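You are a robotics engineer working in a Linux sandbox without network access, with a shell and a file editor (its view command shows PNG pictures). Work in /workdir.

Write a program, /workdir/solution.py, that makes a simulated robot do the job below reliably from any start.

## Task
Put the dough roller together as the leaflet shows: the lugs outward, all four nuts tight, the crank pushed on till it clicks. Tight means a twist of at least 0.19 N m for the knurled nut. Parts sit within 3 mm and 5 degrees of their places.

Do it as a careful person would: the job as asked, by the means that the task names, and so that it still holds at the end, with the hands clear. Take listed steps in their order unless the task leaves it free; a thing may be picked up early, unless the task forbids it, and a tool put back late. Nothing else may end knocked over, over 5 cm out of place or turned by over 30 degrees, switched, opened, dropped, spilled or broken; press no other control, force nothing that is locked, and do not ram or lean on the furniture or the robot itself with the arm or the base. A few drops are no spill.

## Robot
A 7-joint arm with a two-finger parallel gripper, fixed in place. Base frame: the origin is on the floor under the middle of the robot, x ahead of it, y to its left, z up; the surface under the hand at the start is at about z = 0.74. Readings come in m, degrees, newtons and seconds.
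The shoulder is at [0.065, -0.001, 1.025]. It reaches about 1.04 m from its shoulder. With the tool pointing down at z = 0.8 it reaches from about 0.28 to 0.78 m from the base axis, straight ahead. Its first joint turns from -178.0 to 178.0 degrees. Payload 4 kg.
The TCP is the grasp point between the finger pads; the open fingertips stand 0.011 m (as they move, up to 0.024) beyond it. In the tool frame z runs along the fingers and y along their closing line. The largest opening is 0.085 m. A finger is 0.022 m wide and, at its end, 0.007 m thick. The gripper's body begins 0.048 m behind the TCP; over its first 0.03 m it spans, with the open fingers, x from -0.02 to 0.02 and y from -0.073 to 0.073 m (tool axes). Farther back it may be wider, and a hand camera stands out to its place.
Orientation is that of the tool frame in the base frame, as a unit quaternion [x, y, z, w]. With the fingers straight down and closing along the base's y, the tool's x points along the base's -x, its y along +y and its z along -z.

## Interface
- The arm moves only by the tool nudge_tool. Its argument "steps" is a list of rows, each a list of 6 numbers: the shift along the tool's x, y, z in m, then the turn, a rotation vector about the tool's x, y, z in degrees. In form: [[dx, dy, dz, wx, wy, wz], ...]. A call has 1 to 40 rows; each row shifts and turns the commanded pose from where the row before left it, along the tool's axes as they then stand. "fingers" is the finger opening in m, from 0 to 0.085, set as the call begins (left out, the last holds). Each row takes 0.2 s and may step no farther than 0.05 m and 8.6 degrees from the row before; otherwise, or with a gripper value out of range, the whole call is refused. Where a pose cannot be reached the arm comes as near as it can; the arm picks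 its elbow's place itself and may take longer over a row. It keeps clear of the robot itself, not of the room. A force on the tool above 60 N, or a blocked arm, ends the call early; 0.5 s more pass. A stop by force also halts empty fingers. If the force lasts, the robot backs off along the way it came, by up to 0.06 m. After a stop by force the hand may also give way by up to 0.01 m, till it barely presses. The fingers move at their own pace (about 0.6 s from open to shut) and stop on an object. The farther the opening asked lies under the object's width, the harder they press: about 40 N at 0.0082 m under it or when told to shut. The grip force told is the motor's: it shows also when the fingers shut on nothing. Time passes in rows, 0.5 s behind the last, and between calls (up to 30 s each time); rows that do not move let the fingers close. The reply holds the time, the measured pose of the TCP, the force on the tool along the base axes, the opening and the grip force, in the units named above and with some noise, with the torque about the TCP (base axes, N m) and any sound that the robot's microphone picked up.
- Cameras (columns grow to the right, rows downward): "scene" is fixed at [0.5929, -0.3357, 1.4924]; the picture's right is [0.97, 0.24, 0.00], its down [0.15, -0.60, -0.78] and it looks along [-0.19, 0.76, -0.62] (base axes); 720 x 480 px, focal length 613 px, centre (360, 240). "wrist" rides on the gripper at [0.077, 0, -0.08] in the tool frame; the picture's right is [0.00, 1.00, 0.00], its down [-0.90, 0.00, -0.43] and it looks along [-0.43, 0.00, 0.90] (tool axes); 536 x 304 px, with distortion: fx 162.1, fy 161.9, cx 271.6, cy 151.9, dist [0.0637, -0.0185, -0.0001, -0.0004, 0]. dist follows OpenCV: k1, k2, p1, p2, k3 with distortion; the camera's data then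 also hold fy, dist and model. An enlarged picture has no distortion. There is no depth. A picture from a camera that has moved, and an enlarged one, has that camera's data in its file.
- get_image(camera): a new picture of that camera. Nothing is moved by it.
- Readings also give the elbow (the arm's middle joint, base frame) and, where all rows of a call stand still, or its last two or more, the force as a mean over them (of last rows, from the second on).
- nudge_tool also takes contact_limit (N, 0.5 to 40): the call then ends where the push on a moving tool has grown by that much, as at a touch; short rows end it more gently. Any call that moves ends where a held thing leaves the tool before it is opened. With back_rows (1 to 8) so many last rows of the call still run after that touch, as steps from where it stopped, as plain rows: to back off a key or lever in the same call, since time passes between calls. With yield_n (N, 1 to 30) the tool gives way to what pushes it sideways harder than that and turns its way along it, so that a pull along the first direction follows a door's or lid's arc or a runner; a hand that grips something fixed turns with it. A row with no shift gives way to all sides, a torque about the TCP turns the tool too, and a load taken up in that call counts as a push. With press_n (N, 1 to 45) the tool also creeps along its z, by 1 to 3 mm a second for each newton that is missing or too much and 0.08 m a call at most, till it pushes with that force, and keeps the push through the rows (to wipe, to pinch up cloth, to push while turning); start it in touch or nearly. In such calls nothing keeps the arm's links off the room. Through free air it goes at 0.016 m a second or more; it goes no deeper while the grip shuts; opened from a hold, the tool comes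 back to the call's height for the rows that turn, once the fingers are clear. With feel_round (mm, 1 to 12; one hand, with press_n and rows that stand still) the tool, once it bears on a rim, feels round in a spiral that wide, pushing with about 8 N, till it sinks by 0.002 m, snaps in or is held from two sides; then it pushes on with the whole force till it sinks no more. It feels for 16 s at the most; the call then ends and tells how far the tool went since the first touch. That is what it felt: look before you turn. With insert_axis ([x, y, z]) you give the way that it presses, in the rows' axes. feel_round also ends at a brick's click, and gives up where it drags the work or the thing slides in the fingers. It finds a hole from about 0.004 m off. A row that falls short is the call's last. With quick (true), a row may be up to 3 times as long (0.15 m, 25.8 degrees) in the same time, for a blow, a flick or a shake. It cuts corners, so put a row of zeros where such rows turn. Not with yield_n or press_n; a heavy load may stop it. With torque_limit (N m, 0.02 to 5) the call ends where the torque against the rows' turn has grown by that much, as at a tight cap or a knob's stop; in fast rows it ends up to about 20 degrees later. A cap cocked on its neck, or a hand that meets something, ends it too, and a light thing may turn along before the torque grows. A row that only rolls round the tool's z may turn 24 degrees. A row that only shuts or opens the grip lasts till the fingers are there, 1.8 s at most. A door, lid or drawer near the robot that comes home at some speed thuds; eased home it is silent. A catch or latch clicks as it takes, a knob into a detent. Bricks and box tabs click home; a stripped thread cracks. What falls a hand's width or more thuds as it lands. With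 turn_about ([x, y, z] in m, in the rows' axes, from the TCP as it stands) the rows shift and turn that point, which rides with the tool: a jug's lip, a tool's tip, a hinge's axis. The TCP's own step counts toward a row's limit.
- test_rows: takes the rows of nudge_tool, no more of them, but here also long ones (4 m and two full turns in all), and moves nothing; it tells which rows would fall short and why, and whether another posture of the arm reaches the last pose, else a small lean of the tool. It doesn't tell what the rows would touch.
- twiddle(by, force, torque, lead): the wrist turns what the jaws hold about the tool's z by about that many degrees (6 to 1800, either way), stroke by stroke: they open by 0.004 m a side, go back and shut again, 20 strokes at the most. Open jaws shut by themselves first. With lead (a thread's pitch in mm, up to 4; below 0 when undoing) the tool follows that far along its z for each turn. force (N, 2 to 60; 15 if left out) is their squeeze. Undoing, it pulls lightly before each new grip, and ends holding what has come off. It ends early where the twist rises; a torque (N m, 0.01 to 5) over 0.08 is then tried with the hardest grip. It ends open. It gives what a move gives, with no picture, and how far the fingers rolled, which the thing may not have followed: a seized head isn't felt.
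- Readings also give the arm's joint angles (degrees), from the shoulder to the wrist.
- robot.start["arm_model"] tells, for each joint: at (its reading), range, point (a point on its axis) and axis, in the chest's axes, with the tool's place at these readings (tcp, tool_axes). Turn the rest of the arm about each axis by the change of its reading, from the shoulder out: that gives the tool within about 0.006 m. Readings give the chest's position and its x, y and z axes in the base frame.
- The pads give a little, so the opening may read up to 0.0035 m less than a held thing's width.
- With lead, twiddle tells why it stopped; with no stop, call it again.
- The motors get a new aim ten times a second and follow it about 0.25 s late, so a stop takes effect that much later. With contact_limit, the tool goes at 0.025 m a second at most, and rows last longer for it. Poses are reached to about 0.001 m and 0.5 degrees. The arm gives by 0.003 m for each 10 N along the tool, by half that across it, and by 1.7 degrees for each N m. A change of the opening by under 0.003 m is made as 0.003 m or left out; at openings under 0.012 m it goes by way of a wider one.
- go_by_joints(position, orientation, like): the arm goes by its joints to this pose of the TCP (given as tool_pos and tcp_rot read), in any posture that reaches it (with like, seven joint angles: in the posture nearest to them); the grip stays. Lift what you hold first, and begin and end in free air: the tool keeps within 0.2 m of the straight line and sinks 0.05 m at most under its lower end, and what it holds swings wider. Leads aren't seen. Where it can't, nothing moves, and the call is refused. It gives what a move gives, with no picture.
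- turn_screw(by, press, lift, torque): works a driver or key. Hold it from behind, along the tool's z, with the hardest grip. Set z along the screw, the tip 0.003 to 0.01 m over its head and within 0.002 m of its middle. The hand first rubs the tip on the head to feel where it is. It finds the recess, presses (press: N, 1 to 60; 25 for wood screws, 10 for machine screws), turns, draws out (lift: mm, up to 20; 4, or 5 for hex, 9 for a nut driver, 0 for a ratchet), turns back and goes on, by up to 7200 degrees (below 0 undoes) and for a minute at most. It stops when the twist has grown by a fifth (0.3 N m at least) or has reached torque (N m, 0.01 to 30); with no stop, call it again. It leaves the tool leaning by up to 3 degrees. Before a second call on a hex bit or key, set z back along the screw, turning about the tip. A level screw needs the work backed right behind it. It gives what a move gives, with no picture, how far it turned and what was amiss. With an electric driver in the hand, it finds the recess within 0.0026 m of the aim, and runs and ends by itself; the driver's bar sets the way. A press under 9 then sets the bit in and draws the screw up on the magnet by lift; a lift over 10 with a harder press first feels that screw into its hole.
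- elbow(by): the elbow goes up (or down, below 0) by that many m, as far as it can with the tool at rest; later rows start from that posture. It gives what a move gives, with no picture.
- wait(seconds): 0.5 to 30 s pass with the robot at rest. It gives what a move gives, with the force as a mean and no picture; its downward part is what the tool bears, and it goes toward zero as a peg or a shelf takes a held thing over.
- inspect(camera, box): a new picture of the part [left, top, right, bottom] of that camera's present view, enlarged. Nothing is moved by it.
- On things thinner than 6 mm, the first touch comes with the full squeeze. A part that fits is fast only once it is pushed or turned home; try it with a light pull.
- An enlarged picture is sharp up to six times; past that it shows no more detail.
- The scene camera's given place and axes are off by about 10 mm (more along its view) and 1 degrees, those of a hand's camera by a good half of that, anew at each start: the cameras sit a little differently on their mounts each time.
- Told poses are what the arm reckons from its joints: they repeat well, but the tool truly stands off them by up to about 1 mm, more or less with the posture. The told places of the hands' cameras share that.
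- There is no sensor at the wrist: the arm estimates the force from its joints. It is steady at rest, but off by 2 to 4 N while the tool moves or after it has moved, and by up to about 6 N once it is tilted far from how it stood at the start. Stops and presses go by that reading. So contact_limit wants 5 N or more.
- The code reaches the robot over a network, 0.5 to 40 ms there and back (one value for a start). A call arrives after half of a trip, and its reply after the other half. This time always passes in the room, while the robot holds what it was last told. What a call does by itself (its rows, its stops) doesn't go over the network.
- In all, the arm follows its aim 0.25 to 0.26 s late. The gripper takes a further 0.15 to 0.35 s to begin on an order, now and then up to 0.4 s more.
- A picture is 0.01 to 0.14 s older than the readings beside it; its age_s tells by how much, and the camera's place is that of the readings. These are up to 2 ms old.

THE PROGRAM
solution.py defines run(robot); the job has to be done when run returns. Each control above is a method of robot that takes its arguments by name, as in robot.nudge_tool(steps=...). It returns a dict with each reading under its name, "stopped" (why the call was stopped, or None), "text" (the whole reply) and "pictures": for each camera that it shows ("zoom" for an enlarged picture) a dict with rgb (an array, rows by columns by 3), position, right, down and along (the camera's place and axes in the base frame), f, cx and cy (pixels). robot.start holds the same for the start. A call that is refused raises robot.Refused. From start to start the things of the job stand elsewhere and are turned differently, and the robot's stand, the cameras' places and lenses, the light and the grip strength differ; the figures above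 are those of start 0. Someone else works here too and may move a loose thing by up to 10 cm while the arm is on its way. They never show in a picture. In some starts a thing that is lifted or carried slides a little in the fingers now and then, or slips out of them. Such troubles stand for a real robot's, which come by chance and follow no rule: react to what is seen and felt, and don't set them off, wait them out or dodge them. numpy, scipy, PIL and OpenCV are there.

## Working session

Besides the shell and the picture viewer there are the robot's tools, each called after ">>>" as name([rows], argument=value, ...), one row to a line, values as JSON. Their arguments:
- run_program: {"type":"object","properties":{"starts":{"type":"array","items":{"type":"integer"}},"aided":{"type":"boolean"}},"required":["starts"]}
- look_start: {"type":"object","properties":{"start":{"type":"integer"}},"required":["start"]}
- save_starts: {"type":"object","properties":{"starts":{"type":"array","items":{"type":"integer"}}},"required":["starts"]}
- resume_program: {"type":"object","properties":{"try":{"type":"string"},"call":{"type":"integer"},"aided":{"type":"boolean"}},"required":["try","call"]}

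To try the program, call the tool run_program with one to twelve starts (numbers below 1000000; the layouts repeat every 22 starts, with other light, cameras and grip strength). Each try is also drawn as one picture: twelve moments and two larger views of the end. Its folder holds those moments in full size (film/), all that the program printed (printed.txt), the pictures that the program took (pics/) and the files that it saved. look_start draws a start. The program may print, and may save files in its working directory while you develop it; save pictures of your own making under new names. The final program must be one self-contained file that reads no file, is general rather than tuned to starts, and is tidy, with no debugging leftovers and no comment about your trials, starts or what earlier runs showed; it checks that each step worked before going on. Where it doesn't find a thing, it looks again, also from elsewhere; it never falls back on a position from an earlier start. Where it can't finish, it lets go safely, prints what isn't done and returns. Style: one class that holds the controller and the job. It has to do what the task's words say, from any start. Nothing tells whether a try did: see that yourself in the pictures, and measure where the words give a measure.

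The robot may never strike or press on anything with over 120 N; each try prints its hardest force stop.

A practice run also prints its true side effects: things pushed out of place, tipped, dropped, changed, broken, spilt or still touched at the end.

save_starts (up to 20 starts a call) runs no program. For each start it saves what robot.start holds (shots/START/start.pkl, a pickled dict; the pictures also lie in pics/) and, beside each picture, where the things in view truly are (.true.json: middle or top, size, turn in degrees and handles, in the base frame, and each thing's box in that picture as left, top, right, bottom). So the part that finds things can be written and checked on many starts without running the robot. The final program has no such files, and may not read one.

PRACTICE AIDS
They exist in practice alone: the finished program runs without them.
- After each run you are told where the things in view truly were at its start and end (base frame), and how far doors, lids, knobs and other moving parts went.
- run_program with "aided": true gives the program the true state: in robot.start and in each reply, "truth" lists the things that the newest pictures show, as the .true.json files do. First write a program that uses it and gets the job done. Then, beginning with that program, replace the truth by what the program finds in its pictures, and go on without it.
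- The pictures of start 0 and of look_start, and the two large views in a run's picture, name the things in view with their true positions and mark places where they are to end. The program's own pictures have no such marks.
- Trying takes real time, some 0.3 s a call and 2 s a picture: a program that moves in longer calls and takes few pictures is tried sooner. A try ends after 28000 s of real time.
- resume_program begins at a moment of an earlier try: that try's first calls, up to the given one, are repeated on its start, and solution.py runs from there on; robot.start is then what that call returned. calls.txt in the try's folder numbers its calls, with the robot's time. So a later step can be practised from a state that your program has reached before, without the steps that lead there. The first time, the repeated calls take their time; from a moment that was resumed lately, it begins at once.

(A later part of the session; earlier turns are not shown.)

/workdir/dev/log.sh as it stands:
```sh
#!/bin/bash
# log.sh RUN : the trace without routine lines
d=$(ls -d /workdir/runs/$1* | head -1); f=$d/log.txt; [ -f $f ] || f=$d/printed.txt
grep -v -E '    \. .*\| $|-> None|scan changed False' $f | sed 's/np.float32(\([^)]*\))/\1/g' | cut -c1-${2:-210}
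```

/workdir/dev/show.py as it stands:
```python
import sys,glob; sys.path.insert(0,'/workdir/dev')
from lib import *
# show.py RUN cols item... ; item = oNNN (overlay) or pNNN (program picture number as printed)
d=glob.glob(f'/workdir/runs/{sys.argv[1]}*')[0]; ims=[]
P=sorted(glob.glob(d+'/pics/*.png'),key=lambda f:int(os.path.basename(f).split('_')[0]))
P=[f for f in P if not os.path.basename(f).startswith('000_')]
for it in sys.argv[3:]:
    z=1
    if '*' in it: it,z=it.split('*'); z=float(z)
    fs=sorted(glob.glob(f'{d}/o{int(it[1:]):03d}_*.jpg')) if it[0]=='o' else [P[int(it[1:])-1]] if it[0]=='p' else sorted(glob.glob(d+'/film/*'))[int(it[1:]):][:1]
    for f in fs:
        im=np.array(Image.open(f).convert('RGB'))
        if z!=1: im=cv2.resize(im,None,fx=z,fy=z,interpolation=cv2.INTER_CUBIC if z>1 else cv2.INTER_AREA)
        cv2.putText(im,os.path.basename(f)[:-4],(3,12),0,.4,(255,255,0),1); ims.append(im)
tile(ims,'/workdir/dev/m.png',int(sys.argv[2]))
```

>>> run_program(starts=[2,8,9,10,11,18], aided=true)

```text
start 2: the program ran to its end; ended at 1999 s after 592 calls; force stops 0; side effects: none; picture: runs/017_start2/film.png
truly, at the start (base frame, m): brass bush middle [0.674, -0.06, 0.75], turned 159.0 degrees; brass bush middle [0.309, -0.001, 0.75], turned 79.0 degrees; spacer block middle [0.404, -0.119, 0.763], turned 178.0 degrees; spacer block middle [0.821, -0.118, 0.763], turned -106.0 degrees; pressure block middle [0.487, -0.306, 0.75], turned -26.0 degrees; pressure block middle [0.372, -0.229, 0.75], turned -109.0 degrees; driving roller middle [0.453, 0.366, 0.774], turned 165.0 degrees; idle roller middle [0.545, 0.36, 0.774], turned 165.0 degrees; bearing bridge middle [0.548, 0.18, 0.746], turned -128.0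 degrees; bearing bridge middle [0.34, 0.062, 0.746], turned -82.0 degrees; knurled nut middle [0.358, 0.121, 0.748], turned 7.0 degrees; knurled nut middle [0.319, 0.352, 0.748], turned 37.0 degrees; knurled nut middle [0.267, -0.173, 0.748], turned 169.0 degrees; knurled nut middle [0.323, 0.193, 0.748], turned 87.0 degrees; crank middle [0.524, -0.148, 0.752], turned 26.0 degrees; roller cradle middle [0.5, 0.372, 0.758], turned -105.0 degrees
truly, at the end (base frame, m): brass bush middle [0.49, -0.056, 0.82], turned -90.0 degrees; spacer block middle [0.49, -0.056, 0.853], turned -90.0 degrees; pressure block middle [0.49, -0.056, 0.886], turned -90.0 degrees; pressure block middle [0.49, 0.156, 0.886], turned 90.0 degrees; driving roller middle [0.49, 0.033, 0.829], turned -180.0 degrees; idle roller middle [0.49, 0.05, 0.875], turned -180.0 degrees; bearing bridge middle [0.489, -0.047, 0.902], turned -90.0 degrees; bearing bridge middle [0.49, 0.147, 0.902], turned -90.0 degrees; knurled nut middle [0.461, -0.047, 0.916], turned 12.0 degrees; knurled nut middle [0.519, 0.147, 0.916], turned 57.0 degrees; knurled nut middle [0.519, -0.047, 0.916], turned -116.0 degrees; knurled nut middle [0.461, 0.147, 0.916], turned 119.0 degrees; crank middle [0.493, -0.124, 0.797], turned 0.0 degrees
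[226|76] driving roller: there is no way to set the driving roller down
[227|77] driving roller: there is no way to set the driving roller down
[228|78] driving roller: there is no way to set the driving roller down
[229|79] driving roller: there is no way to set the driving roller down
[591|153] The dough roller is put together.
[592|153] END wall 1670 cpu 161 fitted 15 clock 1998.9

start 8: the program ran to its end; ended at 1406 s after 426 calls; force stops 0; side effects: none; picture: runs/017_start8/film.png
truly, at the start (base frame, m): brass bush middle [0.633, 0.058, 0.75], turned 110.0 degrees; brass bush middle [0.36, 0.166, 0.75], turned 122.0 degrees; spacer block middle [0.496, 0.113, 0.763], turned -16.0 degrees; spacer block middle [0.568, -0.006, 0.763], turned 67.0 degrees; pressure block middle [0.639, 0.383, 0.75], turned -32.0 degrees; pressure block middle [0.557, 0.19, 0.75], turned -55.0 degrees; driving roller middle [0.273, 0.569, 0.774], turned -132.0 degrees; idle roller middle [0.319, 0.648, 0.774], turned -132.0 degrees; bearing bridge middle [0.178, 0.47, 0.746], turned -74.0 degrees; bearing bridge middle [0.241, 0.271, 0.746], turned 47.0 degrees; knurled nut middle [0.538, 0.412, 0.748], turned -121.0 degrees; knurled nut middle [0.587, 0.234, 0.748], turned -39.0 degrees; knurled nut middle [0.51, 0.486, 0.748], turned 109.0 degrees; knurled nut middle [0.502, 0.017, 0.748], turned 138.0 degrees; crank middle [0.757, 0.165, 0.752], turned 12.0 degrees
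truly, at the end (base frame, m): brass bush middle [0.378, 0.386, 0.82], turned 135.0 degrees; brass bush middle [0.528, 0.236, 0.82], turned -45.0 degrees; spacer block middle [0.528, 0.236, 0.853], turned -45.0 degrees; spacer block middle [0.378, 0.386, 0.853], turned 135.0 degrees; pressure block middle [0.378, 0.386, 0.886], turned 135.0 degrees; pressure block middle [0.528, 0.236, 0.886], turned -45.0 degrees; driving roller middle [0.467, 0.297, 0.829], turned 45.0 degrees; idle roller middle [0.453, 0.31, 0.875], turned -135.0 degrees; bearing bridge middle [0.384, 0.381, 0.902], turned -45.0 degrees; bearing bridge middle [0.522, 0.242, 0.902], turned -45.0 degrees; knurled nut middle [0.538, 0.412, 0.748], turned -121.0 degrees; knurled nut middle [0.501, 0.222, 0.916], turned 34.0 degrees; knurled nut middle [0.364, 0.359, 0.916], turned 110.0 degrees; knurled nut middle [0.405, 0.4, 0.916], turned -114.0 degrees; crank middle [0.757, 0.165, 0.752], turned 12.0 degrees
[425|120] Not finished: no nut was found that could be taken. Still to fit: 1 x nut, 1 x crank
[426|120] END wall 1138 cpu 88 fitted 13 clock 1406.0

start 9: the program ran to its end; ended at 3880 s after 868 calls; force stops 0; side effects: none; picture: runs/017_start9/film.png
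truly, at the start (base frame, m): brass bush middle [0.33, 0.316, 0.75], turned -89.0 degrees; brass bush middle [0.663, -0.033, 0.75], turned 20.0 degrees; spacer block middle [0.446, 0.006, 0.763], turned -166.0 degrees; spacer block middle [0.76, 0.237, 0.763], turned 79.0 degrees; pressure block middle [0.314, 0.181, 0.75], turned -129.0 degrees; pressure block middle [0.475, 0.125, 0.75], turned 48.0 degrees; driving roller middle [0.406, 0.613, 0.774], turned -177.0 degrees; idle roller middle [0.495, 0.636, 0.774], turned -177.0 degrees; bearing bridge middle [0.304, 0.785, 0.746], turned 154.0 degrees; bearing bridge middle [0.31, 0.565, 0.746], turned -64.0 degrees; knurled nut middle [0.352, 0.117, 0.748], turned 71.0 degrees; knurled nut middle [0.673, 0.293, 0.748], turned -176.0 degrees; knurled nut middle [0.639, 0.173, 0.748], turned -116.0 degrees; knurled nut middle [0.374, 0.44, 0.748], turned -122.0 degrees; crank middle [0.573, 0.017, 0.752], turned 1.0 degrees
truly, at the end (base frame, m): brass bush middle [0.44, 0.406, 0.82], turned 90.0 degrees; spacer block middle [0.44, 0.406, 0.853], turned 90.0 degrees; spacer block middle [0.44, 0.194, 0.853], turned -91.0 degrees; pressure block middle [0.44, 0.406, 0.886], turned 90.0 degrees; pressure block middle [0.44, 0.194, 0.886], turned -92.0 degrees; driving roller middle [0.44, 0.281, 0.829], turned 0.0 degrees; idle roller middle [0.44, 0.301, 0.875], turned 0.0 degrees; bearing bridge middle [0.441, 0.203, 0.902], turned -91.0 degrees; bearing bridge middle [0.44, 0.398, 0.902], turned -90.0 degrees; knurled nut middle [0.411, 0.397, 0.916], turned 156.0 degrees; knurled nut middle [0.469, 0.397, 0.916], turned -112.0 degrees; knurled nut middle [0.411, 0.203, 0.916], turned -90.0 degrees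; knurled nut middle [0.374, 0.44, 0.748], turned -122.0 degrees; crank middle [0.573, 0.017, 0.752], turned 1.0 degrees
[169|64] bush: the bush has left the fingers
[208|72] bush: the bush has left the fingers
[250|81] spacer: the spacer has left the fingers
[390|113] pressure block: the pressure block has left the fingers
[532|145] bridge: the bridge has left the fingers
[627|168] nut: the nut has left the fingers
[665|180] nut: the nut has left the fingers
[747|194] nut: the nut did not get tight
[748|194] backing out: the hand did not get where it was to go (None)
[749|194] backing out: the hand did not get where it was to go (None)
[761|195] nut: the nut did not get tight
[762|195] backing out: the hand did not get where it was to go (None)
[763|195] backing out: the hand did not get where it was to go (None)
[772|196] nut: the nut did not get tight
[773|196] backing out: the hand did not get where it was to go (None)
[774|196] backing out: the hand did not get where it was to go (None)
[787|197] nut: the nut could not be turned (the grip shut on nothing)
[798|198] nut: the nut did not get tight
[799|198] backing out: the hand did not get where it was to go (None)
[800|198] backing out: the hand did not get where it was to go (None)
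[809|199] nut: the nut did not get tight
[810|199] backing out: the hand did not get where it was to go (None)
[811|199] backing out: the hand did not get where it was to go (None)
[826|200] nut: the nut did not get tight
[827|200] backing out: the hand did not get where it was to go (None)
[828|200] backing out: the hand did not get where it was to go (None)
[837|201] nut: the nut did not get tight
[838|201] backing out: the hand did not get where it was to go (None)
[839|201] backing out: the hand did not get where it was to go (None)
[848|202] nut: the nut did not get tight
[849|202] backing out: the hand did not get where it was to go (None)
[850|202] backing out: the hand did not get where it was to go (None)
[865|203] nut: the nut did not get tight
[866|203] backing out: the hand did not get where it was to go (None)
[867|203] backing out: the hand did not get where it was to go (None)
[868|203] Not finished: no way was found to fit the nut. Still to fit: 2 x nut, 1 x crank
[868|203] END wall 5207 cpu 135 fitted 12 clock 3880.5

start 10: the program ran to its end; ended at 1799 s after 554 calls; force stops 0; side effects: none; picture: runs/017_start10/film.png
truly, at the start (base frame, m): brass bush middle [0.458, -0.601, 0.75], turned 147.0 degrees; brass bush middle [0.253, -0.62, 0.75], turned -77.0 degrees; spacer block middle [0.331, -0.401, 0.763], turned -167.0 degrees; spacer block middle [0.334, -0.509, 0.763], turned 58.0 degrees; pressure block middle [0.564, -0.552, 0.75], turned 160.0 degrees; pressure block middle [0.258, -0.464, 0.75], turned 87.0 degrees; driving roller middle [0.399, -0.092, 0.774], turned 178.0 degrees; idle roller middle [0.489, -0.076, 0.774], turned 178.0 degrees; bearing bridge middle [0.256, -0.039, 0.746], turned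 -111.0 degrees; bearing bridge middle [0.265, -0.322, 0.746], turned 80.0 degrees; knurled nut middle [0.297, 0.071, 0.748], turned 1.0 degrees; knurled nut middle [0.532, -0.245, 0.748], turned 30.0 degrees; knurled nut middle [0.572, -0.34, 0.748], turned 16.0 degrees; knurled nut middle [0.323, -0.593, 0.748], turned 167.0 degrees; crank middle [0.499, -0.71, 0.752], turned 8.0 degrees; roller cradle middle [0.443, -0.074, 0.758], turned -92.0 degrees
truly, at the end (base frame, m): brass bush middle [0.44, -0.505, 0.82], turned -90.0 degrees; spacer block middle [0.44, -0.506, 0.853], turned -90.0 degrees; pressure block middle [0.44, -0.506, 0.886], turned -90.0 degrees; pressure block middle [0.44, -0.294, 0.886], turned 90.0 degrees; driving roller middle [0.44, -0.417, 0.829], turned -180.0 degrees; idle roller middle [0.44, -0.4, 0.875], turned 180.0 degrees; bearing bridge middle [0.44, -0.497, 0.902], turned 90.0 degrees; bearing bridge middle [0.44, -0.302, 0.902], turned 90.0 degrees; knurled nut middle [0.411, -0.497, 0.916], turned -10.0 degrees; knurled nut middle [0.469, -0.303, 0.916], turned 94.0 degrees; knurled nut middle [0.469, -0.497, 0.916], turned -11.0 degrees; knurled nut middle [0.411, -0.303, 0.916], turned -119.0 degrees; crank middle [0.447, -0.574, 0.797], turned 0.0 degrees
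[553|141] The dough roller is put together.
[554|141] END wall 1418 cpu 85 fitted 15 clock 1799.0

start 11: the program ran to its end; ended at 1756 s after 532 calls; force stops 0; side effects: none; picture: runs/017_start11/film.png
truly, at the start (base frame, m): brass bush middle [0.644, 0.016, 0.75], turned 162.0 degrees; brass bush middle [0.404, 0.219, 0.75], turned -79.0 degrees; spacer block middle [0.594, 0.143, 0.763], turned -25.0 degrees; spacer block middle [0.624, 0.264, 0.763], turned 70.0 degrees; pressure block middle [0.886, 0.343, 0.75], turned 96.0 degrees; pressure block middle [0.516, 0.207, 0.75], turned 116.0 degrees; driving roller middle [0.198, 0.572, 0.774], turned -135.0 degrees; idle roller middle [0.248, 0.649, 0.774], turned -135.0 degrees; bearing bridge middle [0.105, 0.518, 0.746], turned -152.0 degrees; bearing bridge middle [0.401, 0.601, 0.746], turned -107.0 degrees; knurled nut middle [0.058, 0.471, 0.748], turned -152.0 degrees; knurled nut middle [0.493, 0.143, 0.748], turned 20.0 degrees; knurled nut middle [0.599, 0.329, 0.748], turned -116.0 degrees; crank middle [0.73, 0.323, 0.752], turned 67.0 degrees
truly, at the end (base frame, m): brass bush middle [0.527, 0.307, 0.82], turned -45.0 degrees; spacer block middle [0.527, 0.307, 0.853], turned -45.0 degrees; pressure block middle [0.527, 0.307, 0.886], turned -45.0 degrees; pressure block middle [0.377, 0.457, 0.886], turned 135.0 degrees; driving roller middle [0.465, 0.37, 0.829], turned -135.0 degrees; idle roller middle [0.452, 0.382, 0.875], turned -135.0 degrees; bearing bridge middle [0.384, 0.451, 0.902], turned 135.0 degrees; bearing bridge middle [0.522, 0.313, 0.902], turned -45.0 degrees; knurled nut middle [0.501, 0.293, 0.916], turned -78.0 degrees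; knurled nut middle [0.405, 0.471, 0.916], turned -139.0 degrees; knurled nut middle [0.364, 0.43, 0.916], turned 110.0 degrees; knurled nut middle [0.542, 0.334, 0.916], turned -24.0 degrees; crank middle [0.576, 0.259, 0.796], turned 47.0 degrees
[498|120] crank: the crank did not click home
[531|124] The dough roller is put together.
[532|124] END wall 1422 cpu 75 fitted 15 clock 1756.1

start 18: the program ran to its end; ended at 2521 s after 1352 calls; force stops 0; side effects: none; picture: runs/017_start18/film.png
truly, at the start (base frame, m): brass bush middle [0.478, 0.2, 0.75], turned -19.0 degrees; brass bush middle [0.558, -0.007, 0.75], turned 6.0 degrees; spacer block middle [0.759, 0.209, 0.763], turned 136.0 degrees; spacer block middle [0.688, -0.011, 0.763], turned -159.0 degrees; pressure block middle [0.583, 0.16, 0.75], turned 36.0 degrees; pressure block middle [0.415, 0.056, 0.75], turned -130.0 degrees; driving roller middle [0.511, 0.587, 0.774], turned -179.0 degrees; idle roller middle [0.601, 0.607, 0.774], turned -179.0 degrees; bearing bridge middle [0.411, 0.472, 0.746], turned -179.0 degrees; bearing bridge middle [0.469, 0.365, 0.746], turned 5.0 degrees; knurled nut middle [0.417, 0.232, 0.748], turned 105.0 degrees; knurled nut middle [0.482, 0.289, 0.748], turned 33.0 degrees; knurled nut middle [0.693, 0.203, 0.748], turned 4.0 degrees; knurled nut middle [0.719, 0.275, 0.748], turned 100.0 degrees; crank middle [0.731, 0.093, 0.752], turned -7.0 degrees
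truly, at the end (base frame, m): brass bush middle [0.565, 0.0, 0.758], turned 100.0 degrees; brass bush middle [0.59, 0.456, 0.82], turned 90.0 degrees; spacer block middle [0.759, 0.209, 0.763], turned 136.0 degrees; spacer block middle [0.688, -0.011, 0.763], turned -159.0 degrees; pressure block middle [0.583, 0.16, 0.75], turned 36.0 degrees; pressure block middle [0.415, 0.056, 0.75], turned -130.0 degrees; driving roller middle [0.511, 0.587, 0.774], turned -179.0 degrees; idle roller middle [0.601, 0.607, 0.774], turned -179.0 degrees; bearing bridge middle [0.411, 0.472, 0.746], turned -179.0 degrees; bearing bridge middle [0.469, 0.365, 0.746], turned 5.0 degrees; knurled nut middle [0.417, 0.232, 0.748], turned 105.0 degrees; knurled nut middle [0.482, 0.289, 0.748], turned 33.0 degrees; knurled nut middle [0.693, 0.203, 0.748], turned 4.0 degrees; knurled nut middle [0.719, 0.275, 0.748], turned 100.0 degrees; crank middle [0.731, 0.093, 0.752], turned -7.0 degrees
[103|40] bush: the bush has left the fingers
[722|174] bush: the arm did not get across (None)
[1133|262] bush: the bush has left the fingers
[1351|302] Not finished: no bush was found that could be taken. Still to fit: 1 x bush, 1 x driving roller, 2 x spacer, 1 x idle roller, 2 x pressure block, 2 x bridge, 4 x nut, 1 x crank
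[1352|302] END wall 1466 cpu 244 fitted 1 clock 2520.7
```

```bash
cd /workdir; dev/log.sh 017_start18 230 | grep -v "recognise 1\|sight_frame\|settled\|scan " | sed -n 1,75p
```

```text
[ 29|  8] calibrated 6 views share 0.75 frame [0.5892, 0.3503, 0.7396] -90.0 x [-5.4, 1.6, -1.0, -1.2, 0.8, 1.6, -2.6, -4.3, 8.8, -1.8, -2.9, -2.9]
[ 29|  8] search ['bush', 'driving roller', 'spacer', 'idle roller', 'pressure block', 'bridge', 'nut', 'crank'] mishap False
[ 69| 34] searched; unfound set() [('leaflet', '[-361.4, 173.1, 0.5] yaw -9.3 tilt 0.0'), ('cradle', '[-256.6, -34.7, -0.2] yaw 0.9 tilt 0.1')]
[ 69| 34] choose bush STAGE w44 cost 54 at [358.4, -40.5, 0.0] yaw 96.1 tilt 0.1 lean 0>-125 j4 96 j7 -83 6.0s
[ 75| 36] sight_lying True [0.81, 0.81] [358.2, -40.0, 0.6] yaw 96.0 tilt 0.1 err [0.1, 0.0, -0.1] yaw 6.0 vs 6.0 tilt 0
[ 81| 37] sight_held share 0.74 0.74 332 moved [0.6, -0.2, 0.1] 0.1 0.2s [358.0, -40.1, 306.7] yaw 96.5 tilt 0.2 err [0.4, 1.0, -0.0] yaw 6.5 vs 6.0 tilt 1
[ 84| 37]    . nudge_tool 10 {'contact_limit': 6.0} t 124.1 F [-0.6, 3.7, -0.4] T [-0.49, -0.1, -0.09] op 0.044 42.0 j [-1.0, 46.0, -1.0, 95.0, 1.0, 39.0, 30.0] | stopped in row 10: touch
[ 86| 37] set down bush [357.7, -20.6, 0.0] yaw -150.0 tilt 0.1 lean 0>-68 j4 95 j7 30
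[ 86| 37] choose bush seat w44 cost 49 at [357.7, -20.6, 0.0] yaw -150.0 tilt 0.1 lean 65>-60 j4 131 j7 16 3.3s
[ 93| 39] sight_lying True [0.81, 0.81] [357.5, -20.0, 0.5] yaw -150.0 tilt 0.1 err [-0.2, -0.5, -0.2] yaw 120.0 vs 120.0 tilt 0
[ 99| 40] sight_held share 0.73 0.8 310 moved [0.2, -0.1, 0.9] 0.7 0.2s [355.8, -20.8, 308.3] yaw -149.9 tilt 0.7 err [0.3, -0.1, -0.5] yaw 120.1 vs 120.0 tilt 0
[100| 40] REFUSED go_by_joints it found no way there; nothing moved
[103| 40]    . nudge_tool 9 {} t 170.6 F [-0.8, -0.6, 0.0] T [0.04, -0.08, -0.26] op 0.0121 2.7 j [102.0, 78.0, 83.0, 94.0, -52.0, 20.0, -28.0] | stopped in row 9: the held thing left the tool
[103| 40] !! bush: the bush has left the fingers
[108| 41] sight_seated bush [0.18, 0.22, 0.23, 0.2, 0.22, 0.24, 0.27, 0.24] None
[108| 41] search ['bush'] mishap [-105.0, -14.0, -0.0]
[354| 95] searched; unfound {'bush'} [('leaflet', '[-361.4, 173.1, 0.5] yaw -9.3 tilt 0.0'), ('cradle', '[-256.6, -34.7, -0.2] yaw 0.9 tilt 0.1')]
[354| 95] choose bush STAGE w44 cost 55 at [146.8, -120.4, 0.1] yaw 71.0 tilt 0.1 lean 0>-125 j4 103 j7 -135 2.7s
[360| 97] sight_lying True [0.79, 0.79] [147.4, -119.5, 0.3] yaw 71.0 tilt 0.1 err [0.1, -0.0, -0.1] yaw -19.0 vs -19.0 tilt 0
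[366| 98] sight_held share 0.74 0.75 332 moved [0.3, -0.2, 0.1] 0.2 0.1s [148.3, -121.0, 306.1] yaw 71.1 tilt 0.3 err [0.1, -0.2, 0.7] yaw -18.9 vs -19.0 tilt 1
[369| 98]    . nudge_tool 10 {'contact_limit': 6.0} t 672.8 F [0.2, 2.0, -1.6] T [-0.26, 0.09, 0.05] op 0.044 41.7 j [-1.0, 46.0, -2.0, 94.0, 2.0, 40.0, 29.0] | stopped in row 10: touch
[371| 98] set down bush [357.7, -20.6, 0.0] yaw -150.0 tilt 0.1 lean 0>125 j4 94 j7 30
[371| 98] search ['bush'] mishap [-105.0, -14.0, -0.0]
[617|152] searched; unfound {'bush'} [('leaflet', '[-361.4, 173.1, 0.5] yaw -9.3 tilt 0.0'), ('cradle', '[-256.6, -34.7, -0.2] yaw 0.9 tilt 0.1')]
[617|152] choose bush seat w44 cost 49 at [357.7, -20.6, 0.0] yaw -150.0 tilt 0.1 lean 65>-60 j4 131 j7 16 1.4s
[623|154] sight_lying True [0.83, 0.83] [358.4, -20.4, 0.2] yaw -149.8 tilt 0.1 err [0.4, -0.4, -0.4] yaw 120.2 vs 120.0 tilt 0
[629|155] sight_held share 0.75 0.79 283 moved [0.4, -0.1, 0.5] 0.6 0.2s [357.6, -20.8, 308.5] yaw -149.7 tilt 0.8 err [0.3, -0.0, -0.1] yaw 120.3 vs 120.0 tilt 1
[630|155] REFUSED go_by_joints it found no way there; nothing moved
[634|156] sight_held share 0.48 0.68 312 moved [2.5, -0.0, 0.1] -17.9 0.2s [-97.1, 0.1, 171.0] yaw -180.0 tilt 17.0 err [0.5, 0.1, -0.7] yaw 90.1 vs 90.0 tilt 18
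[638|156]    . nudge_tool 10 {'contact_limit': 6.0} t 1171.8 F [-2.0, 3.5, -2.7] T [-0.52, -0.17, 0.0] op 0.044 42.1 j [1.0, 49.0, 0.0, 84.0, 2.0, 54.0, 8.0] | stopped in row 10: touch
[640|156] set down bush [360.5, -33.3, 18.0] yaw -170.0 tilt 89.9 lean 7>102 j4 84 j7 8
[640|156] search ['bush'] mishap [-105.0, -14.0, -0.0]
[721|174] REFUSED go_by_joints it found no way there; nothing moved
[722|174] !! bush: the arm did not get across (None)
[722|174] search ['bush'] mishap [-105.0, -14.0, -0.0]
[976|231] searched; unfound {'bush'} [('leaflet', '[-361.4, 173.1, 0.5] yaw -9.3 tilt 0.0'), ('cradle', '[-256.6, -34.7, -0.2] yaw 0.9 tilt 0.1')]
[976|231] choose bush seat w44 cost 19 at [360.5, -33.3, 18.0] yaw -170.0 tilt 89.9 lean 15>100 j4 75 j7 7 0.5s
[982|233] sight_lying True [0.78, 0.78] [360.2, -32.4, 18.8] yaw -169.5 tilt 89.9 err [0.1, 0.6, 0.2] yaw 100.5 vs 100.0 tilt 90
[988|234] sight_held share 0.82 0.82 331 moved [0.3, -0.2, 0.5] 0.5 0.1s [360.5, -34.0, 315.2] yaw -170.0 tilt 89.8 err [-1.1, -0.0, -0.4] yaw 100.0 vs 100.0 tilt 90
[989|234] REFUSED go_by_joints it found no way there; nothing moved
[992|235] sight_held share 0.77 0.77 335 moved [-2.0, 0.0, 3.7] -6.2 0.2s [-98.0, 2.0, 156.6] yaw -179.7 tilt 6.2 err [0.5, 0.1, -0.8] yaw 90.3 vs 90.0 tilt 7
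[996|235]    . nudge_tool 10 {'contact_limit': 6.0} t 1806.4 F [-1.6, 5.5, -0.5] T [-0.76, -0.21, 0.14] op 0.044 41.7 j [1.0, 50.0, 0.0, 82.0, 1.0, 56.0, 9.0] | stopped in row 10: touch
[998|235] set down bush [360.5, -33.3, 18.0] yaw -170.0 tilt 89.9 lean 9>100 j4 83 j7 8
[998|235] search ['bush'] mishap [-105.0, -14.0, -0.0]
[1014|239] recognise 3 ['bush'] [-101.0, 1.0, 84.0] [[0.72, 0.63, 0.54]] -> ('bush', '[-97.6, -0.5, 70.7] yaw 179.8 tilt 0.7', 'err [-1.0, 0.7, 0.4] yaw 89.8 vs 90.0 tilt 0') 4.2s
[1014|239] searched; unfound set() [('leaflet', '[-361.4, 173.1, 0.5] yaw -9.3 tilt 0.0'), ('cradle', '[-256.6, -34.7, -0.2] yaw 0.9 tilt 0.1')]
[1014|239] choose bush seat w44 cost 59 at [-97.6, -0.5, 70.7] yaw 179.8 tilt 0.7 lean 64>-90 j4 91 j7 31 1.1s
[1021|242] sight_lying True [0.78, 0.78] [-96.6, 0.6, 69.7] yaw 179.9 tilt 0.7 err [0.1, -0.3, -0.6] yaw 89.9 vs 90.0 tilt 0
[1027|243] sight_held share 0.75 0.77 275 moved [0.1, -0.0, 0.6] 1.2 0.1s [-98.3, -1.2, 317.2] yaw 179.9 tilt 0.4 err [0.4, -0.8, -1.1] yaw 89.9 vs 90.0 tilt 0
[1029|244] sight_held share 0.83 0.84 270 moved [0.1, -0.0, -0.0] 0.4 0.1s [-98.0, 0.1, 158.6] yaw 180.0 tilt 0.4 err [0.5, -1.0, -0.7] yaw 90.0 vs 90.0 tilt 0
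[1032|244] short 89.97 off [-0.04, 0.34, 89.97] F [-1.7, -3.3, -1.0]
[1033|244]    . nudge_tool 24 {'contact_limit': 6.0} t 1871.0 F [-0.1, 0.4, -3.2] T [0.03, -0.41, -0.4] op 0.044 41.9 j [65.0, 52.0, 4.0, 93.0, 94.0, 49.0, -140.0] | stopped in row 8: touch
[1033|244] short 66.57 off [0.08, 0.57, 66.57] F [-0.4, -0.1, -3.2]
[1034|244] short 68.87 off [-0.22, 0.77, 68.87] F [-1.8, 1.9, -3.0]
[1035|244] short 0.27 off [-0.06, 0.85, 0.27] F [-1.1, -0.9, 2.4]
[1039|245] sight_seated bush [0.82, 0.82, 0.4, 0.4, 0.36, 0.31, 0.29, 0.4] ([-0.22, 0.04, 0.06], 0.84, 'err [-0.6, 0.3, -0.3] yaw 90.1 vs 90.0 tilt 0')
[1039|245] == fitted bush clock 1880.0
[1039|245] choose bush STAGE w44 cost 321 at [360.5, -33.3, 18.0] yaw -170.0 tilt 89.9 lean 0>-125 j4 95 j7 10 1.7s
[1047|247] sight_lying True [0.78, 0.78] [361.2, -33.6, 18.3] yaw -169.8 tilt 89.9 err [-0.1, -0.4, -0.4] yaw 100.2 vs 100.0 tilt 90
[1053|248] sight_held share 0.77 0.77 328 moved [0.3, -0.1, -0.3] 0.2 0.1s [359.2, -32.4, 314.3] yaw -169.8 tilt 90.1 err [-0.5, 0.3, 0.6] yaw 100.2 vs 100.0 tilt 90
[1055|248]    . nudge_tool 10 {'contact_limit': 6.0} t 1917.4 F [-1.8, 2.1, -3.3] T [-0.41, -0.33, 0.0] op 0.044 41.8 j [-1.0, 45.0, -1.0, 95.0, 1.0, 41.0, 9.0] | stopped in row 10: touch
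[1057|248] set down bush [360.5, -33.3, 18.0] yaw -170.0 tilt 89.9 lean 0>154 j4 95 j7 10
[1057|248] choose bush STAGE w44 cost 321 at [360.5, -33.3, 18.0] yaw -170.0 tilt 89.9 lean 0>-125 j4 95 j7 10 1.6s
[1063|250] sight_lying True [0.78, 0.78] [360.4, -33.3, 18.5] yaw -169.8 tilt 89.9 err [-0.7, 0.4, -0.2] yaw 100.2 vs 100.0 tilt 90
[1069|251] sight_held share 0.72 0.72 311 moved [0.4, -0.1, -0.0] 0.1 0.1s [359.4, -33.5, 314.5] yaw -170.1 tilt 90.1 err [-0.6, 0.1, -0.1] yaw 99.9 vs 100.0 tilt 90
[1071|251]    . nudge_tool 10 {'contact_limit': 6.0} t 1949.5 F [-0.7, 4.4, -1.8] T [-0.72, -0.19, -0.11] op 0.044 41.8 j [-1.0, 45.0, -1.0, 95.0, 1.0, 40.0, 9.0] | stopped in row 10: touch
[1073|251] set down bush [360.5, -33.3, 18.0] yaw -170.0 tilt 89.9 lean 0>141 j4 95 j7 10
[1073|251] choose bush STAGE w44 cost 321 at [360.5, -33.3, 18.0] yaw -170.0 tilt 89.9 lean 0>-125 j4 95 j7 10 1.7s
[1079|253] sight_lying True [0.78, 0.78] [361.0, -34.0, 18.8] yaw -169.8 tilt 89.9 err [-0.4, -0.2, 0.1] yaw 100.2 vs 100.0 tilt 90
[1085|254] sight_held share 0.74 0.74 329 moved [0.5, -0.1, 0.2] 0.1 0.1s [359.8, -33.3, 314.9] yaw -170.1 tilt 90.0 err [-0.4, -0.3, 0.2] yaw 99.9 vs 100.0 tilt 90
[1087|254]    . nudge_tool 10 {'contact_limit': 6.0} t 1982.3 F [-3.1, 2.0, -1.1] T [-0.36, -0.57, 0.0] op 0.044 41.9 j [-1.0, 45.0, -1.0, 94.0, 2.0, 41.0, 8.0] | stopped in row 10: touch
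[1089|254] set down bush [360.5, -33.3, 18.0] yaw -170.0 tilt 89.9 lean 0>162 j4 94 j7 9
[1089|254] choose bush STAGE w44 cost 321 at [360.5, -33.3, 18.0] yaw -170.0 tilt 89.9 lean 0>-125 j4 95 j7 10 1.6s
[1095|256] sight_lying True [0.78, 0.78] [360.8, -32.6, 18.4] yaw -170.2 tilt 89.9 err [0.0, -0.1, -0.2] yaw 99.8 vs 100.0 tilt 90
[1101|257] sight_held share 0.75 0.75 330 moved [0.3, -0.1, 0.1] 0.2 0.1s [360.6, -35.1, 314.7] yaw -169.6 tilt 89.4 err [-0.2, -0.0, 0.1] yaw 100.4 vs 100.0 tilt 90
```

```bash
cd /workdir && sed -n 98,110p runs/017_start18/calls.txt | cut -c1-250; python3 dev/show.py 017_start18 3 o40 o41 p42 p43 p44 p45 o156 o235 o239
```

```text
98 157.4 s nudge_tool
99 157.4 s inspect
100 166.2 s nudge_tool
101 167.9 s nudge_tool
102 170.6 s nudge_tool
103 172.5 s nudge_tool
104 173.8 s nudge_tool
105 180.7 s go_by_joints
106 184.4 s nudge_tool
107 184.4 s inspect
108 188.0 s nudge_tool
109 189.3 s nudge_tool
110 195.8 s go_by_joints
```

View /workdir/dev/m.png

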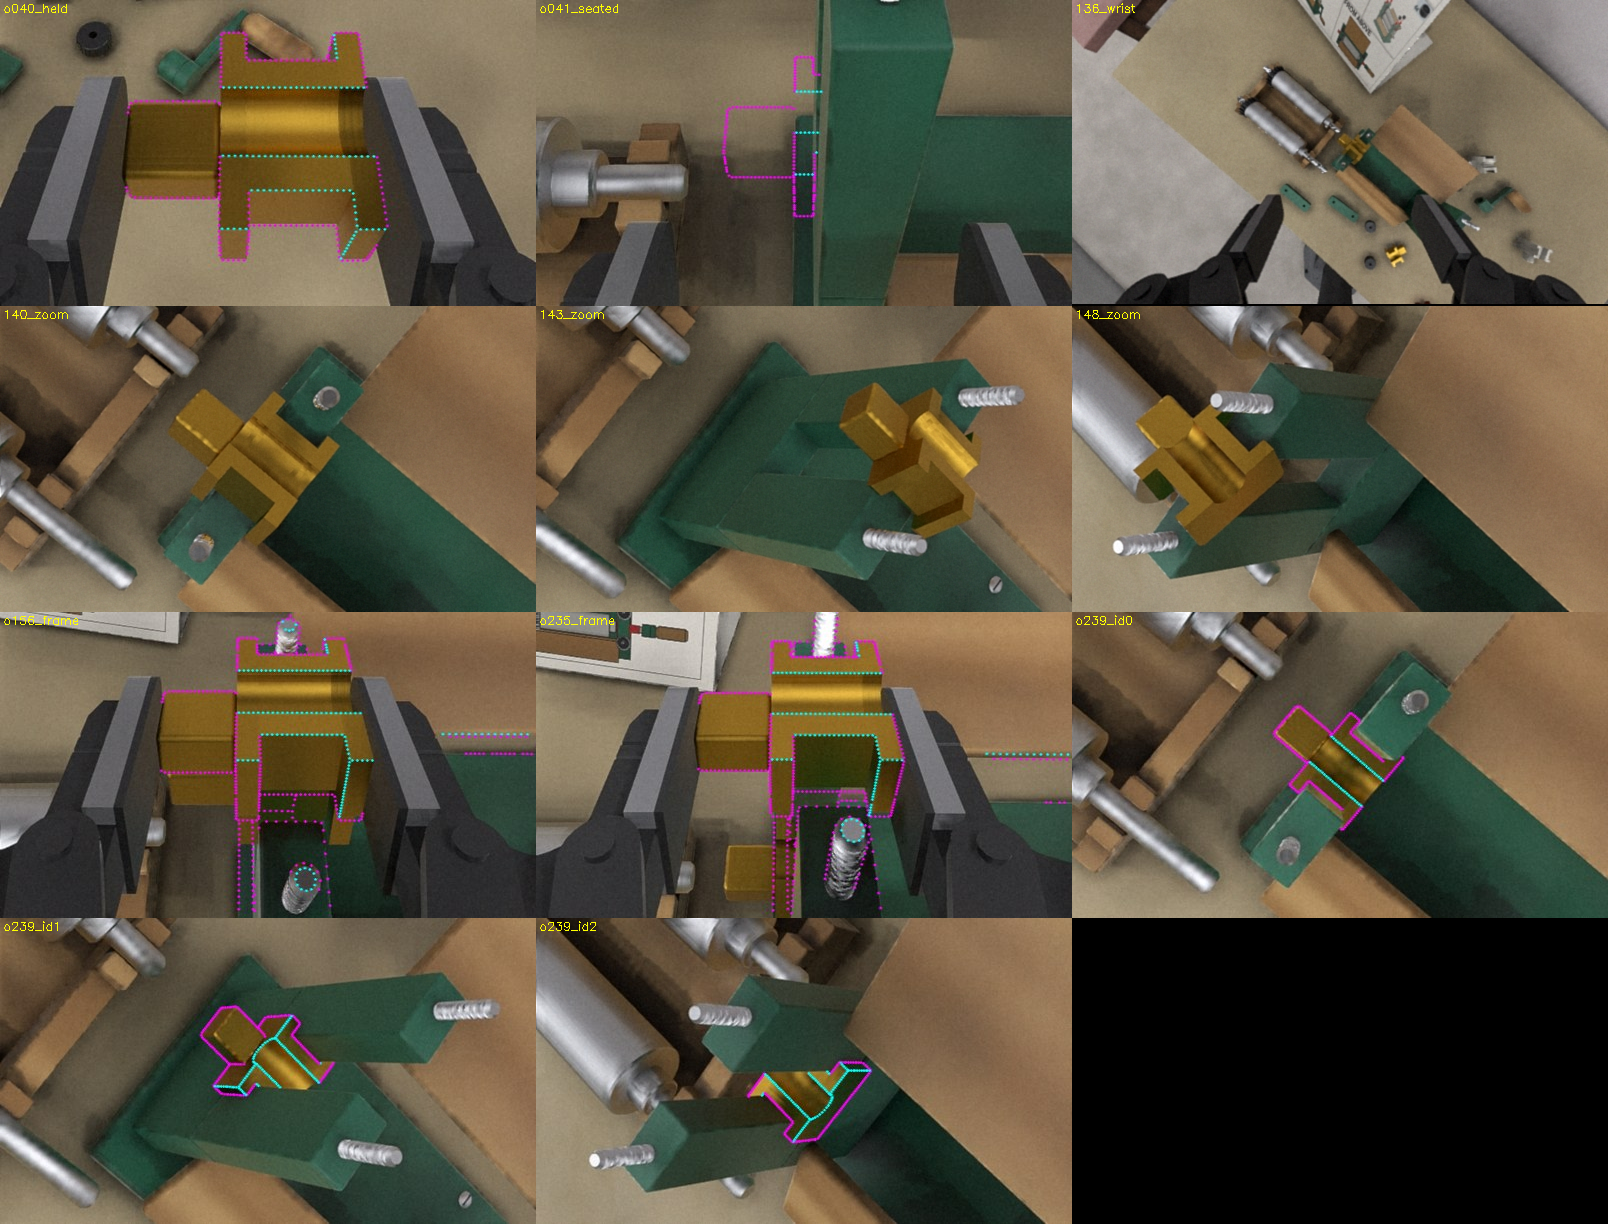

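```bash
cd /workdir && grep "recognise 3" runs/017_start18/log.txt | head -4 | cut -c1-200; echo; dev/log.sh 017_start8 200 | grep "choose nut\|searched\|calibrated\|nut.*sight_lying" ; grep "recognise 1.*nut" runs/017_start8/log.txt | cut -c1-200; echo; dev/log.sh 017_start2 220 | sed -n '/choose driving/,/fitted driving/p' | grep -v sight_frame; echo; dev/log.sh 017_start11 220 | sed -n '/choose crank/,$p' | grep -v sight_frame
```

```text
[124| 45] recognise 3 ['bush'] [-98.0, 5.0, 84.0] [[0.27, 0.26, 0.23]] -> None 6.1s
[154| 52] recognise 3 ['bush'] [-157.0, 97.0, 15.0] [[0.0, 0.0, 0.0]] -> None 6.9s
[191| 60] recognise 3 ['bush'] [-141.0, 62.0, 15.0] [[0.02, 0.01, 0.01]] -> None 8.6s
[210| 64] recognise 3 ['bush'] [-31.0, 61.0, 15.0] [[0.0]] -> None 3.4s

[ 30|  8] calibrated 6 views share 0.75 frame [0.4526, 0.3106, 0.7398] -44.97 x [-3.9, 2.1, -0.7, -0.1, -0.3, -6.1, -0.6, -1.8, 5.5, 1.2, -7.9, 5.8]
[ 68| 35] searched; unfound set() [('leaflet', '[-293.9, 216.0, -0.2] yaw 1.5 tilt 0.0'), ('cradle', '[-330.4, 98.5, 0.3] yaw 2.5 tilt 0.0')]
[317|100] choose nut seat w26 cost 1 at [242.6, -173.0, -0.0] yaw 44.2 tilt 0.0 lean 0>-17 j4 107 j7 -3 1.4s
[347|105] choose nut seat w26 cost 14 at [-83.1, 164.3, 0.0] yaw 45.7 tilt 0.0 lean 0>-17 j4 51 j7 59 1.5s
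[377|110] choose nut STAGE w26 cost 5 at [149.7, 40.5, 0.0] yaw 45.0 tilt 0.0 lean 15>60 j4 52 j7 -7 13.3s
[396|114] choose nut seat w26 cost 0 at [275.0, -125.0, 0.0] yaw 45.0 tilt 0.0 lean 0>-17 j4 95 j7 -3 1.6s
[425|120] choose nut None 16.2s
[ 46| 19] recognise 1 ('nut',) [-83.0, 164.0, 15.0] [[0.57, 0.0]] -> ('nut', '[-83.1, 164.3, 0.0] yaw 45.7 tilt 0.0', 'err [-0.1, -0.5, -0.2] yaw 0.7 vs 109.0 tilt 0') 0.0s
[ 47| 20] recognise 1 ('nut',) [-673.0, -96.0, 15.0] [[0.2, 0.0]] -> None 0.0s
[ 60| 30] recognise 1 ('nut',) [243.0, -172.0, 15.0] [[0.57, 0.0]] -> ('nut', '[242.6, -173.0, -0.0] yaw 44.2 tilt 0.0', 'err [-0.1, -0.2, -0.1] yaw -0.8 vs 138.0 tilt 0') 0.0s
[ 61| 31] recognise 1 ('nut',) [150.0, 39.0, 15.0] [[0.54, 0.0]] -> ('nut', '[149.7, 40.5, 0.0] yaw 45.0 tilt 0.0', 'err [0.2, -0.5, -0.1] yaw 0.1 vs -39.0 tilt 0') 0.0s
[ 67| 34] recognise 1 ('nut',) [-9.0, 132.0, 15.0] [[0.5, 0.0]] -> ('nut', '[-11.0, 131.6, 0.0] yaw 45.2 tilt 0.0', 'err [-0.2, -0.5, -0.1] yaw 0.3 vs -121.0 tilt 0') 0.0s
[ 68| 35] recognise 1 ('nut',) [195.0, 445.0, 15.0] [[0.1, 0.0]] -> None 0.0s
[122| 48] recognise 1 ('nut',) [-660.0, -83.0, 15.0] [[0.25, 0.0]] -> None 0.0s
[225| 74] recognise 1 ('nut',) [231.0, 440.0, 15.0] [[0.06, 0.0]] -> None 0.0s

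[212| 72] choose driving roller seat w44 cost 44 at [-334.3, -32.4, 33.7] yaw -15.0 tilt 0.1 lean 0>-96 j4 82 j7 -149 33.4s
[220| 75] sight_lying True [0.72, 0.72] [-334.3, -31.5, 33.7] yaw -15.4 tilt 0.1 err [0.7, 0.3, -1.0] yaw -105.4 vs 165.0 tilt 90
[226| 76] sight_held share 0.56 0.62 345 moved [0.8, -0.2, 0.4] 0.4 0.3s [-334.6, -32.1, 312.8] yaw -15.1 tilt 0.4 err [0.4, 0.5, -1.8] yaw -105.2 vs 166.0 tilt 90
[226| 76] !! driving roller: there is no way to set the driving roller down
[227| 77] sight_held share 0.57 0.61 342 moved [-0.2, -0.1, 0.1] -0.0 0.2s [-334.2, -32.5, 313.6] yaw -15.1 tilt 0.4 err [0.0, 0.1, -1.0] yaw -105.2 vs 165.0 tilt 90
[227| 77] !! driving roller: there is no way to set the driving roller down
[228| 78] sight_held share 0.58 0.62 341 moved [-0.0, -0.0, -0.0] 0.0 0.2s [-334.2, -32.4, 313.6] yaw -15.1 tilt 0.4 err [0.1, 0.1, -1.0] yaw -105.2 vs 165.0 tilt 90
[228| 78] !! driving roller: there is no way to set the driving roller down
[229| 79] sight_held share 0.58 0.62 341 moved [0.1, 0.0, -0.0] -0.1 0.2s [-334.1, -32.5, 313.7] yaw -15.1 tilt 0.3 err [0.0, 0.0, -1.0] yaw -105.2 vs 165.0 tilt 90
[229| 79] !! driving roller: there is no way to set the driving roller down
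[230| 80] sight_held share 0.58 0.61 346 moved [0.6, 0.0, -0.1] -0.2 0.2s [-333.5, -32.7, 313.8] yaw -15.1 tilt 0.2 err [-0.1, -0.6, -0.8] yaw -105.2 vs 165.0 tilt 90
[233| 81] sight_held share 0.53 0.56 340 moved [0.1, 0.1, -1.0] 0.4 0.2s [1.1, 0.2, 168.4] yaw -0.2 tilt 22.7 err [0.2, -0.8, -0.3] yaw -90.2 vs 1.0 tilt 90
[236| 81] settled [-0.23, -0.2, -0.52] 0.26 lean 22>-88 j4 124 j7 -106
[236| 81] short 77.48 off [-0.23, -0.2, 77.48] F [1.0, -0.2, -5.4]
[237| 81]    . nudge_tool 21 {'contact_limit': 6.0} t 501.9 F [-0.1, -2.0, -3.9] T [0.31, -0.01, 0.24] op 0.0435 32.0 j [14.0, 23.0, 7.0, 129.0, 2.0, 6.0, -100.0] | stopped in row 21: touch
[237| 81] short 4.48 off [-1.03, 0.07, 4.48] F [2.0, -0.1, -3.9]
[238| 81] short 7.08 off [0.37, 0.07, 7.08] F [2.1, -0.6, -4.4]
[239| 81]    . nudge_tool 3 {'contact_limit': 6.0} t 504.3 F [-1.1, -1.9, -2.6] T [0.3, -0.2, -0.02] op 0.0435 32.0 j [14.0, 24.0, 7.0, 130.0, 2.0, 4.0, -100.0] | stopped in row 3: touch
[239| 81] short -0.22 off [0.38, -0.12, -0.22] F [1.9, -1.1, -2.6]
[240| 82] sight_held share 0.48 0.5 330 moved [0.1, 0.1, -0.3] 0.5 0.2s [0.4, -0.1, 90.4] yaw 0.0 tilt 22.9 err [-0.2, -0.1, -0.2] yaw -90.0 vs 0.0 tilt 90
[242| 82] bedded off [-0.04, -0.09, 0.29]
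[246| 83] sight_seated driving roller [0.64, 0.63, 0.22, 0.2, 0.36, 0.34, 0.36, 0.22] ([-0.89, -0.25, -0.35], 0.7, 'err [-0.3, 0.1, -0.1] yaw -89.9 vs 0.0 tilt 90')
[246| 83] == fitted driving roller clock 511.9

[469|115] choose crank seat w24 cost 19 at [209.7, 108.9, 12.1] yaw 22.2 tilt 0.0 lean 0>84 j4 38 j7 -49 1.7s
[477|118] sight_lying True [0.69, 0.69] [209.7, 108.4, 12.5] yaw 22.2 tilt 0.0 err [0.6, 0.4, 0.2] yaw -22.8 vs 67.0 tilt 90
[483|119] sight_held share 0.62 0.63 331 moved [0.4, -0.0, 0.3] 0.1 0.2s [189.8, 47.2, 313.3] yaw 22.0 tilt 0.3 err [1.2, -0.0, 0.3] yaw -23.0 vs 67.0 tilt 90
[486|120] sight_held share 0.65 0.69 330 moved [-0.0, -0.1, 0.1] -0.8 0.2s [150.9, -0.2, 89.9] yaw -0.3 tilt 1.0 err [0.3, -0.1, -0.1] yaw -45.4 vs 44.0 tilt 90
[491|120] settled [-0.82, -0.04, -0.36] 0.17 lean 1>-180 j4 75 j7 -74
[491|120] short 19.18 off [19.18, -0.04, -0.36] F [0.4, -1.5, -1.2]
[492|120] short 4.75 off [4.75, -0.48, -0.06] F [4.7, 1.3, -2.4]
[493|120]    . nudge_tool 12 {'contact_limit': 6.0} t 1664.4 F [-0.2, -0.7, 0.4] T [0.09, 0.0, -0.14] op 0.024 45.0 j [30.0, 46.0, 1.0, 76.0, -1.0, 58.0, -75.0] | stopped in row 6: touch
[494|120]    . nudge_tool 18 {'contact_limit': 12.0} t 1667.1 F [-0.3, -2.2, 0.6] T [0.25, -0.03, -0.18] op 0.024 45.0 j [31.0, 45.0, 1.0, 76.0, -1.0, 58.0, -75.0] | stopped in row 11: touch
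[495|120]    . nudge_tool 27 {'contact_limit': 20.0} t 1671.1 F [0.6, -0.8, -0.5] T [-0.21, -0.09, -0.3] op 0.024 44.8 j [31.0, 45.0, 1.0, 76.0, -1.0, 58.0, -75.0] | stopped in row 17: touch
[496|120]    . nudge_tool 36 {'contact_limit': 30.0} t 1676.8 F [2.2, -1.4, 0.7] T [-0.02, -0.03, -0.31] op 0.024 44.5 j [31.0, 45.0, 1.0, 76.0, -1.0, 58.0, -75.0] | stopped in row 26: touch
[498|120]    . nudge_tool 15 {'contact_limit': 8.0} t 1683.7 F [0.6, 0.0, 0.0] T [0.0, 0.09, -0.23] op 0.024 45.4 j [31.0, 46.0, 2.0, 76.0, -1.0, 58.0, -75.0] | stopped in row 15: touch
[498|120] !! crank: the crank did not click home
[501|121] sight_held share 0.64 0.64 330 moved [-0.2, -0.1, -0.1] 0.9 0.1s [151.4, -0.4, 314.0] yaw 0.0 tilt 0.8 err [0.4, -0.2, 0.4] yaw -45.0 vs 45.0 tilt 90
[503|122] sight_held share 0.67 0.7 328 moved [-0.1, -0.1, 0.0] -0.2 0.2s [152.4, 0.5, 90.1] yaw 0.0 tilt 0.2 err [0.8, -0.3, -0.3] yaw -45.0 vs 45.0 tilt 91
[507|122] settled [-0.39, -0.16, -0.18] 0.22 lean 0>0 j4 75 j7 -73
[507|122] short 19.61 off [19.61, -0.16, -0.18] F [-1.8, 0.1, 0.6]
[508|122]    . nudge_tool 5 {'contact_limit': 6.0} t 1702.3 F [-0.3, -1.3, -0.3] T [0.33, 0.02, -0.36] op 0.0235 44.8 j [31.0, 45.0, 2.0, 77.0, -2.0, 58.0, -73.0] | stopped in row 5: touch
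[508|122] short 3.7 off [3.7, -0.53, -0.58] F [0.7, -1.1, -0.3]
[509|122]    . nudge_tool 12 {'contact_limit': 6.0} t 1704.1 F [0.8, -1.1, -0.3] T [0.28, 0.1, -0.35] op 0.0235 45.0 j [31.0, 45.0, 2.0, 77.0, -2.0, 58.0, -73.0] | stopped in row 6: touch
[510|122]    . nudge_tool 18 {'contact_limit': 12.0} t 1707.0 F [1.1, -1.1, 0.3] T [0.19, 0.19, -0.29] op 0.0235 45.4 j [31.0, 45.0, 3.0, 77.0, -3.0, 58.0, -73.0] | stopped in row 12: touch
[511|122]    . nudge_tool 27 {'contact_limit': 20.0} t 1711.4 F [0.6, -1.3, -2.3] T [0.13, -0.26, -0.24] op 0.0235 44.4 j [31.0, 45.0, 3.0, 76.0, -3.0, 58.0, -73.0] | stopped in row 20: touch
[512|122]    . nudge_tool 36 {'contact_limit': 30.0} t 1717.3 F [3.5, -1.5, -1.5] T [-0.14, 0.18, -0.18] op 0.0235 45.3 j [31.0, 45.0, 3.0, 76.0, -3.0, 58.0, -73.0] | heard: snap / stopped in row 27: touch
[513|122]    . nudge_tool 12 {'contact_limit': 6.0} t 1719.4 F [-0.2, 1.4, 0.1] T [-0.11, 0.08, -0.27] op 0.0235 44.8 j [31.0, 45.0, 3.0, 77.0, -3.0, 58.0, -72.0] | stopped in row 8: touch
[513|122] short 2.85 off [2.85, -0.53, -0.28] F [-1.1, 0.8, 0.1]
[514|122]    . nudge_tool 14 {'contact_limit': 8.0} t 1721.5 F [-0.2, 0.7, 1.5] T [0.01, 0.12, -0.26] op 0.0235 44.6 j [31.0, 45.0, 3.0, 77.0, -3.0, 58.0, -73.0] | stopped in row 8: touch
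[518|123] sight_seated crank [0.61, 0.61, 0.34, 0.29, 0.27] ([2.07, 0.13, -0.16], 0.74, 'err [0.2, 0.0, 0.3] yaw -45.1 vs 45.0 tilt 90')
[521|123] short 2.42 off [2.42, 0.17, 1.32] F [-0.8, -0.7, 3.8]
[522|123]    . nudge_tool 13 {'contact_limit': 6.0} t 1731.9 F [1.4, 0.4, 2.8] T [0.01, 0.03, -0.16] op 0.0233 44.7 j [32.0, 45.0, 4.0, 77.0, -3.0, 58.0, -74.0] | stopped in row 7: touch
[523|123]    . nudge_tool 18 {'contact_limit': 12.0} t 1734.7 F [1.3, 0.2, 3.0] T [-0.08, -0.06, -0.16] op 0.0233 44.6 j [32.0, 45.0, 4.0, 77.0, -2.0, 58.0, -74.0] | stopped in row 12: touch
[524|123]    . nudge_tool 27 {'contact_limit': 20.0} t 1739.0 F [1.2, -1.1, 3.0] T [0.05, 0.06, 0.0] op 0.0233 44.9 j [33.0, 45.0, 4.0, 77.0, -2.0, 58.0, -74.0] | stopped in row 19: touch
[525|123]    . nudge_tool 36 {'contact_limit': 30.0} t 1745.2 F [1.5, -0.7, 2.6] T [-0.12, -0.25, -0.11] op 0.0233 44.8 j [34.0, 45.0, 5.0, 78.0, -2.0, 57.0, -74.0] | stopped in row 28: touch
[526|123]    . nudge_tool 12 {'contact_limit': 6.0} t 1747.4 F [0.2, -0.5, 3.3] T [0.0, -0.12, -0.22] op 0.0233 44.7 j [32.0, 45.0, 4.0, 76.0, -3.0, 59.0, -73.0] | stopped in row 8: touch
[526|123] short 1.15 off [1.15, 0.03, 1.42] F [0.5, -0.2, 3.3]
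[527|123]    . nudge_tool 14 {'contact_limit': 8.0} t 1749.8 F [1.7, -0.9, 3.9] T [0.15, 0.01, -0.24] op 0.0233 44.6 j [33.0, 45.0, 4.0, 77.0, -3.0, 58.0, -73.0] | stopped in row 9: touch
[531|124] sight_seated crank [0.64, 0.4, 0.35, 0.29, 0.25] ([-0.44, 0.07, -0.17], 0.75, 'err [0.6, -1.0, 0.5] yaw -45.1 vs 47.0 tilt 90')
[531|124] == fitted crank clock 1753.3
[531|124] !! The dough roller is put together.
[532|124] !! END wall 1422 cpu 75 fitted 15 clock 1756.1
```

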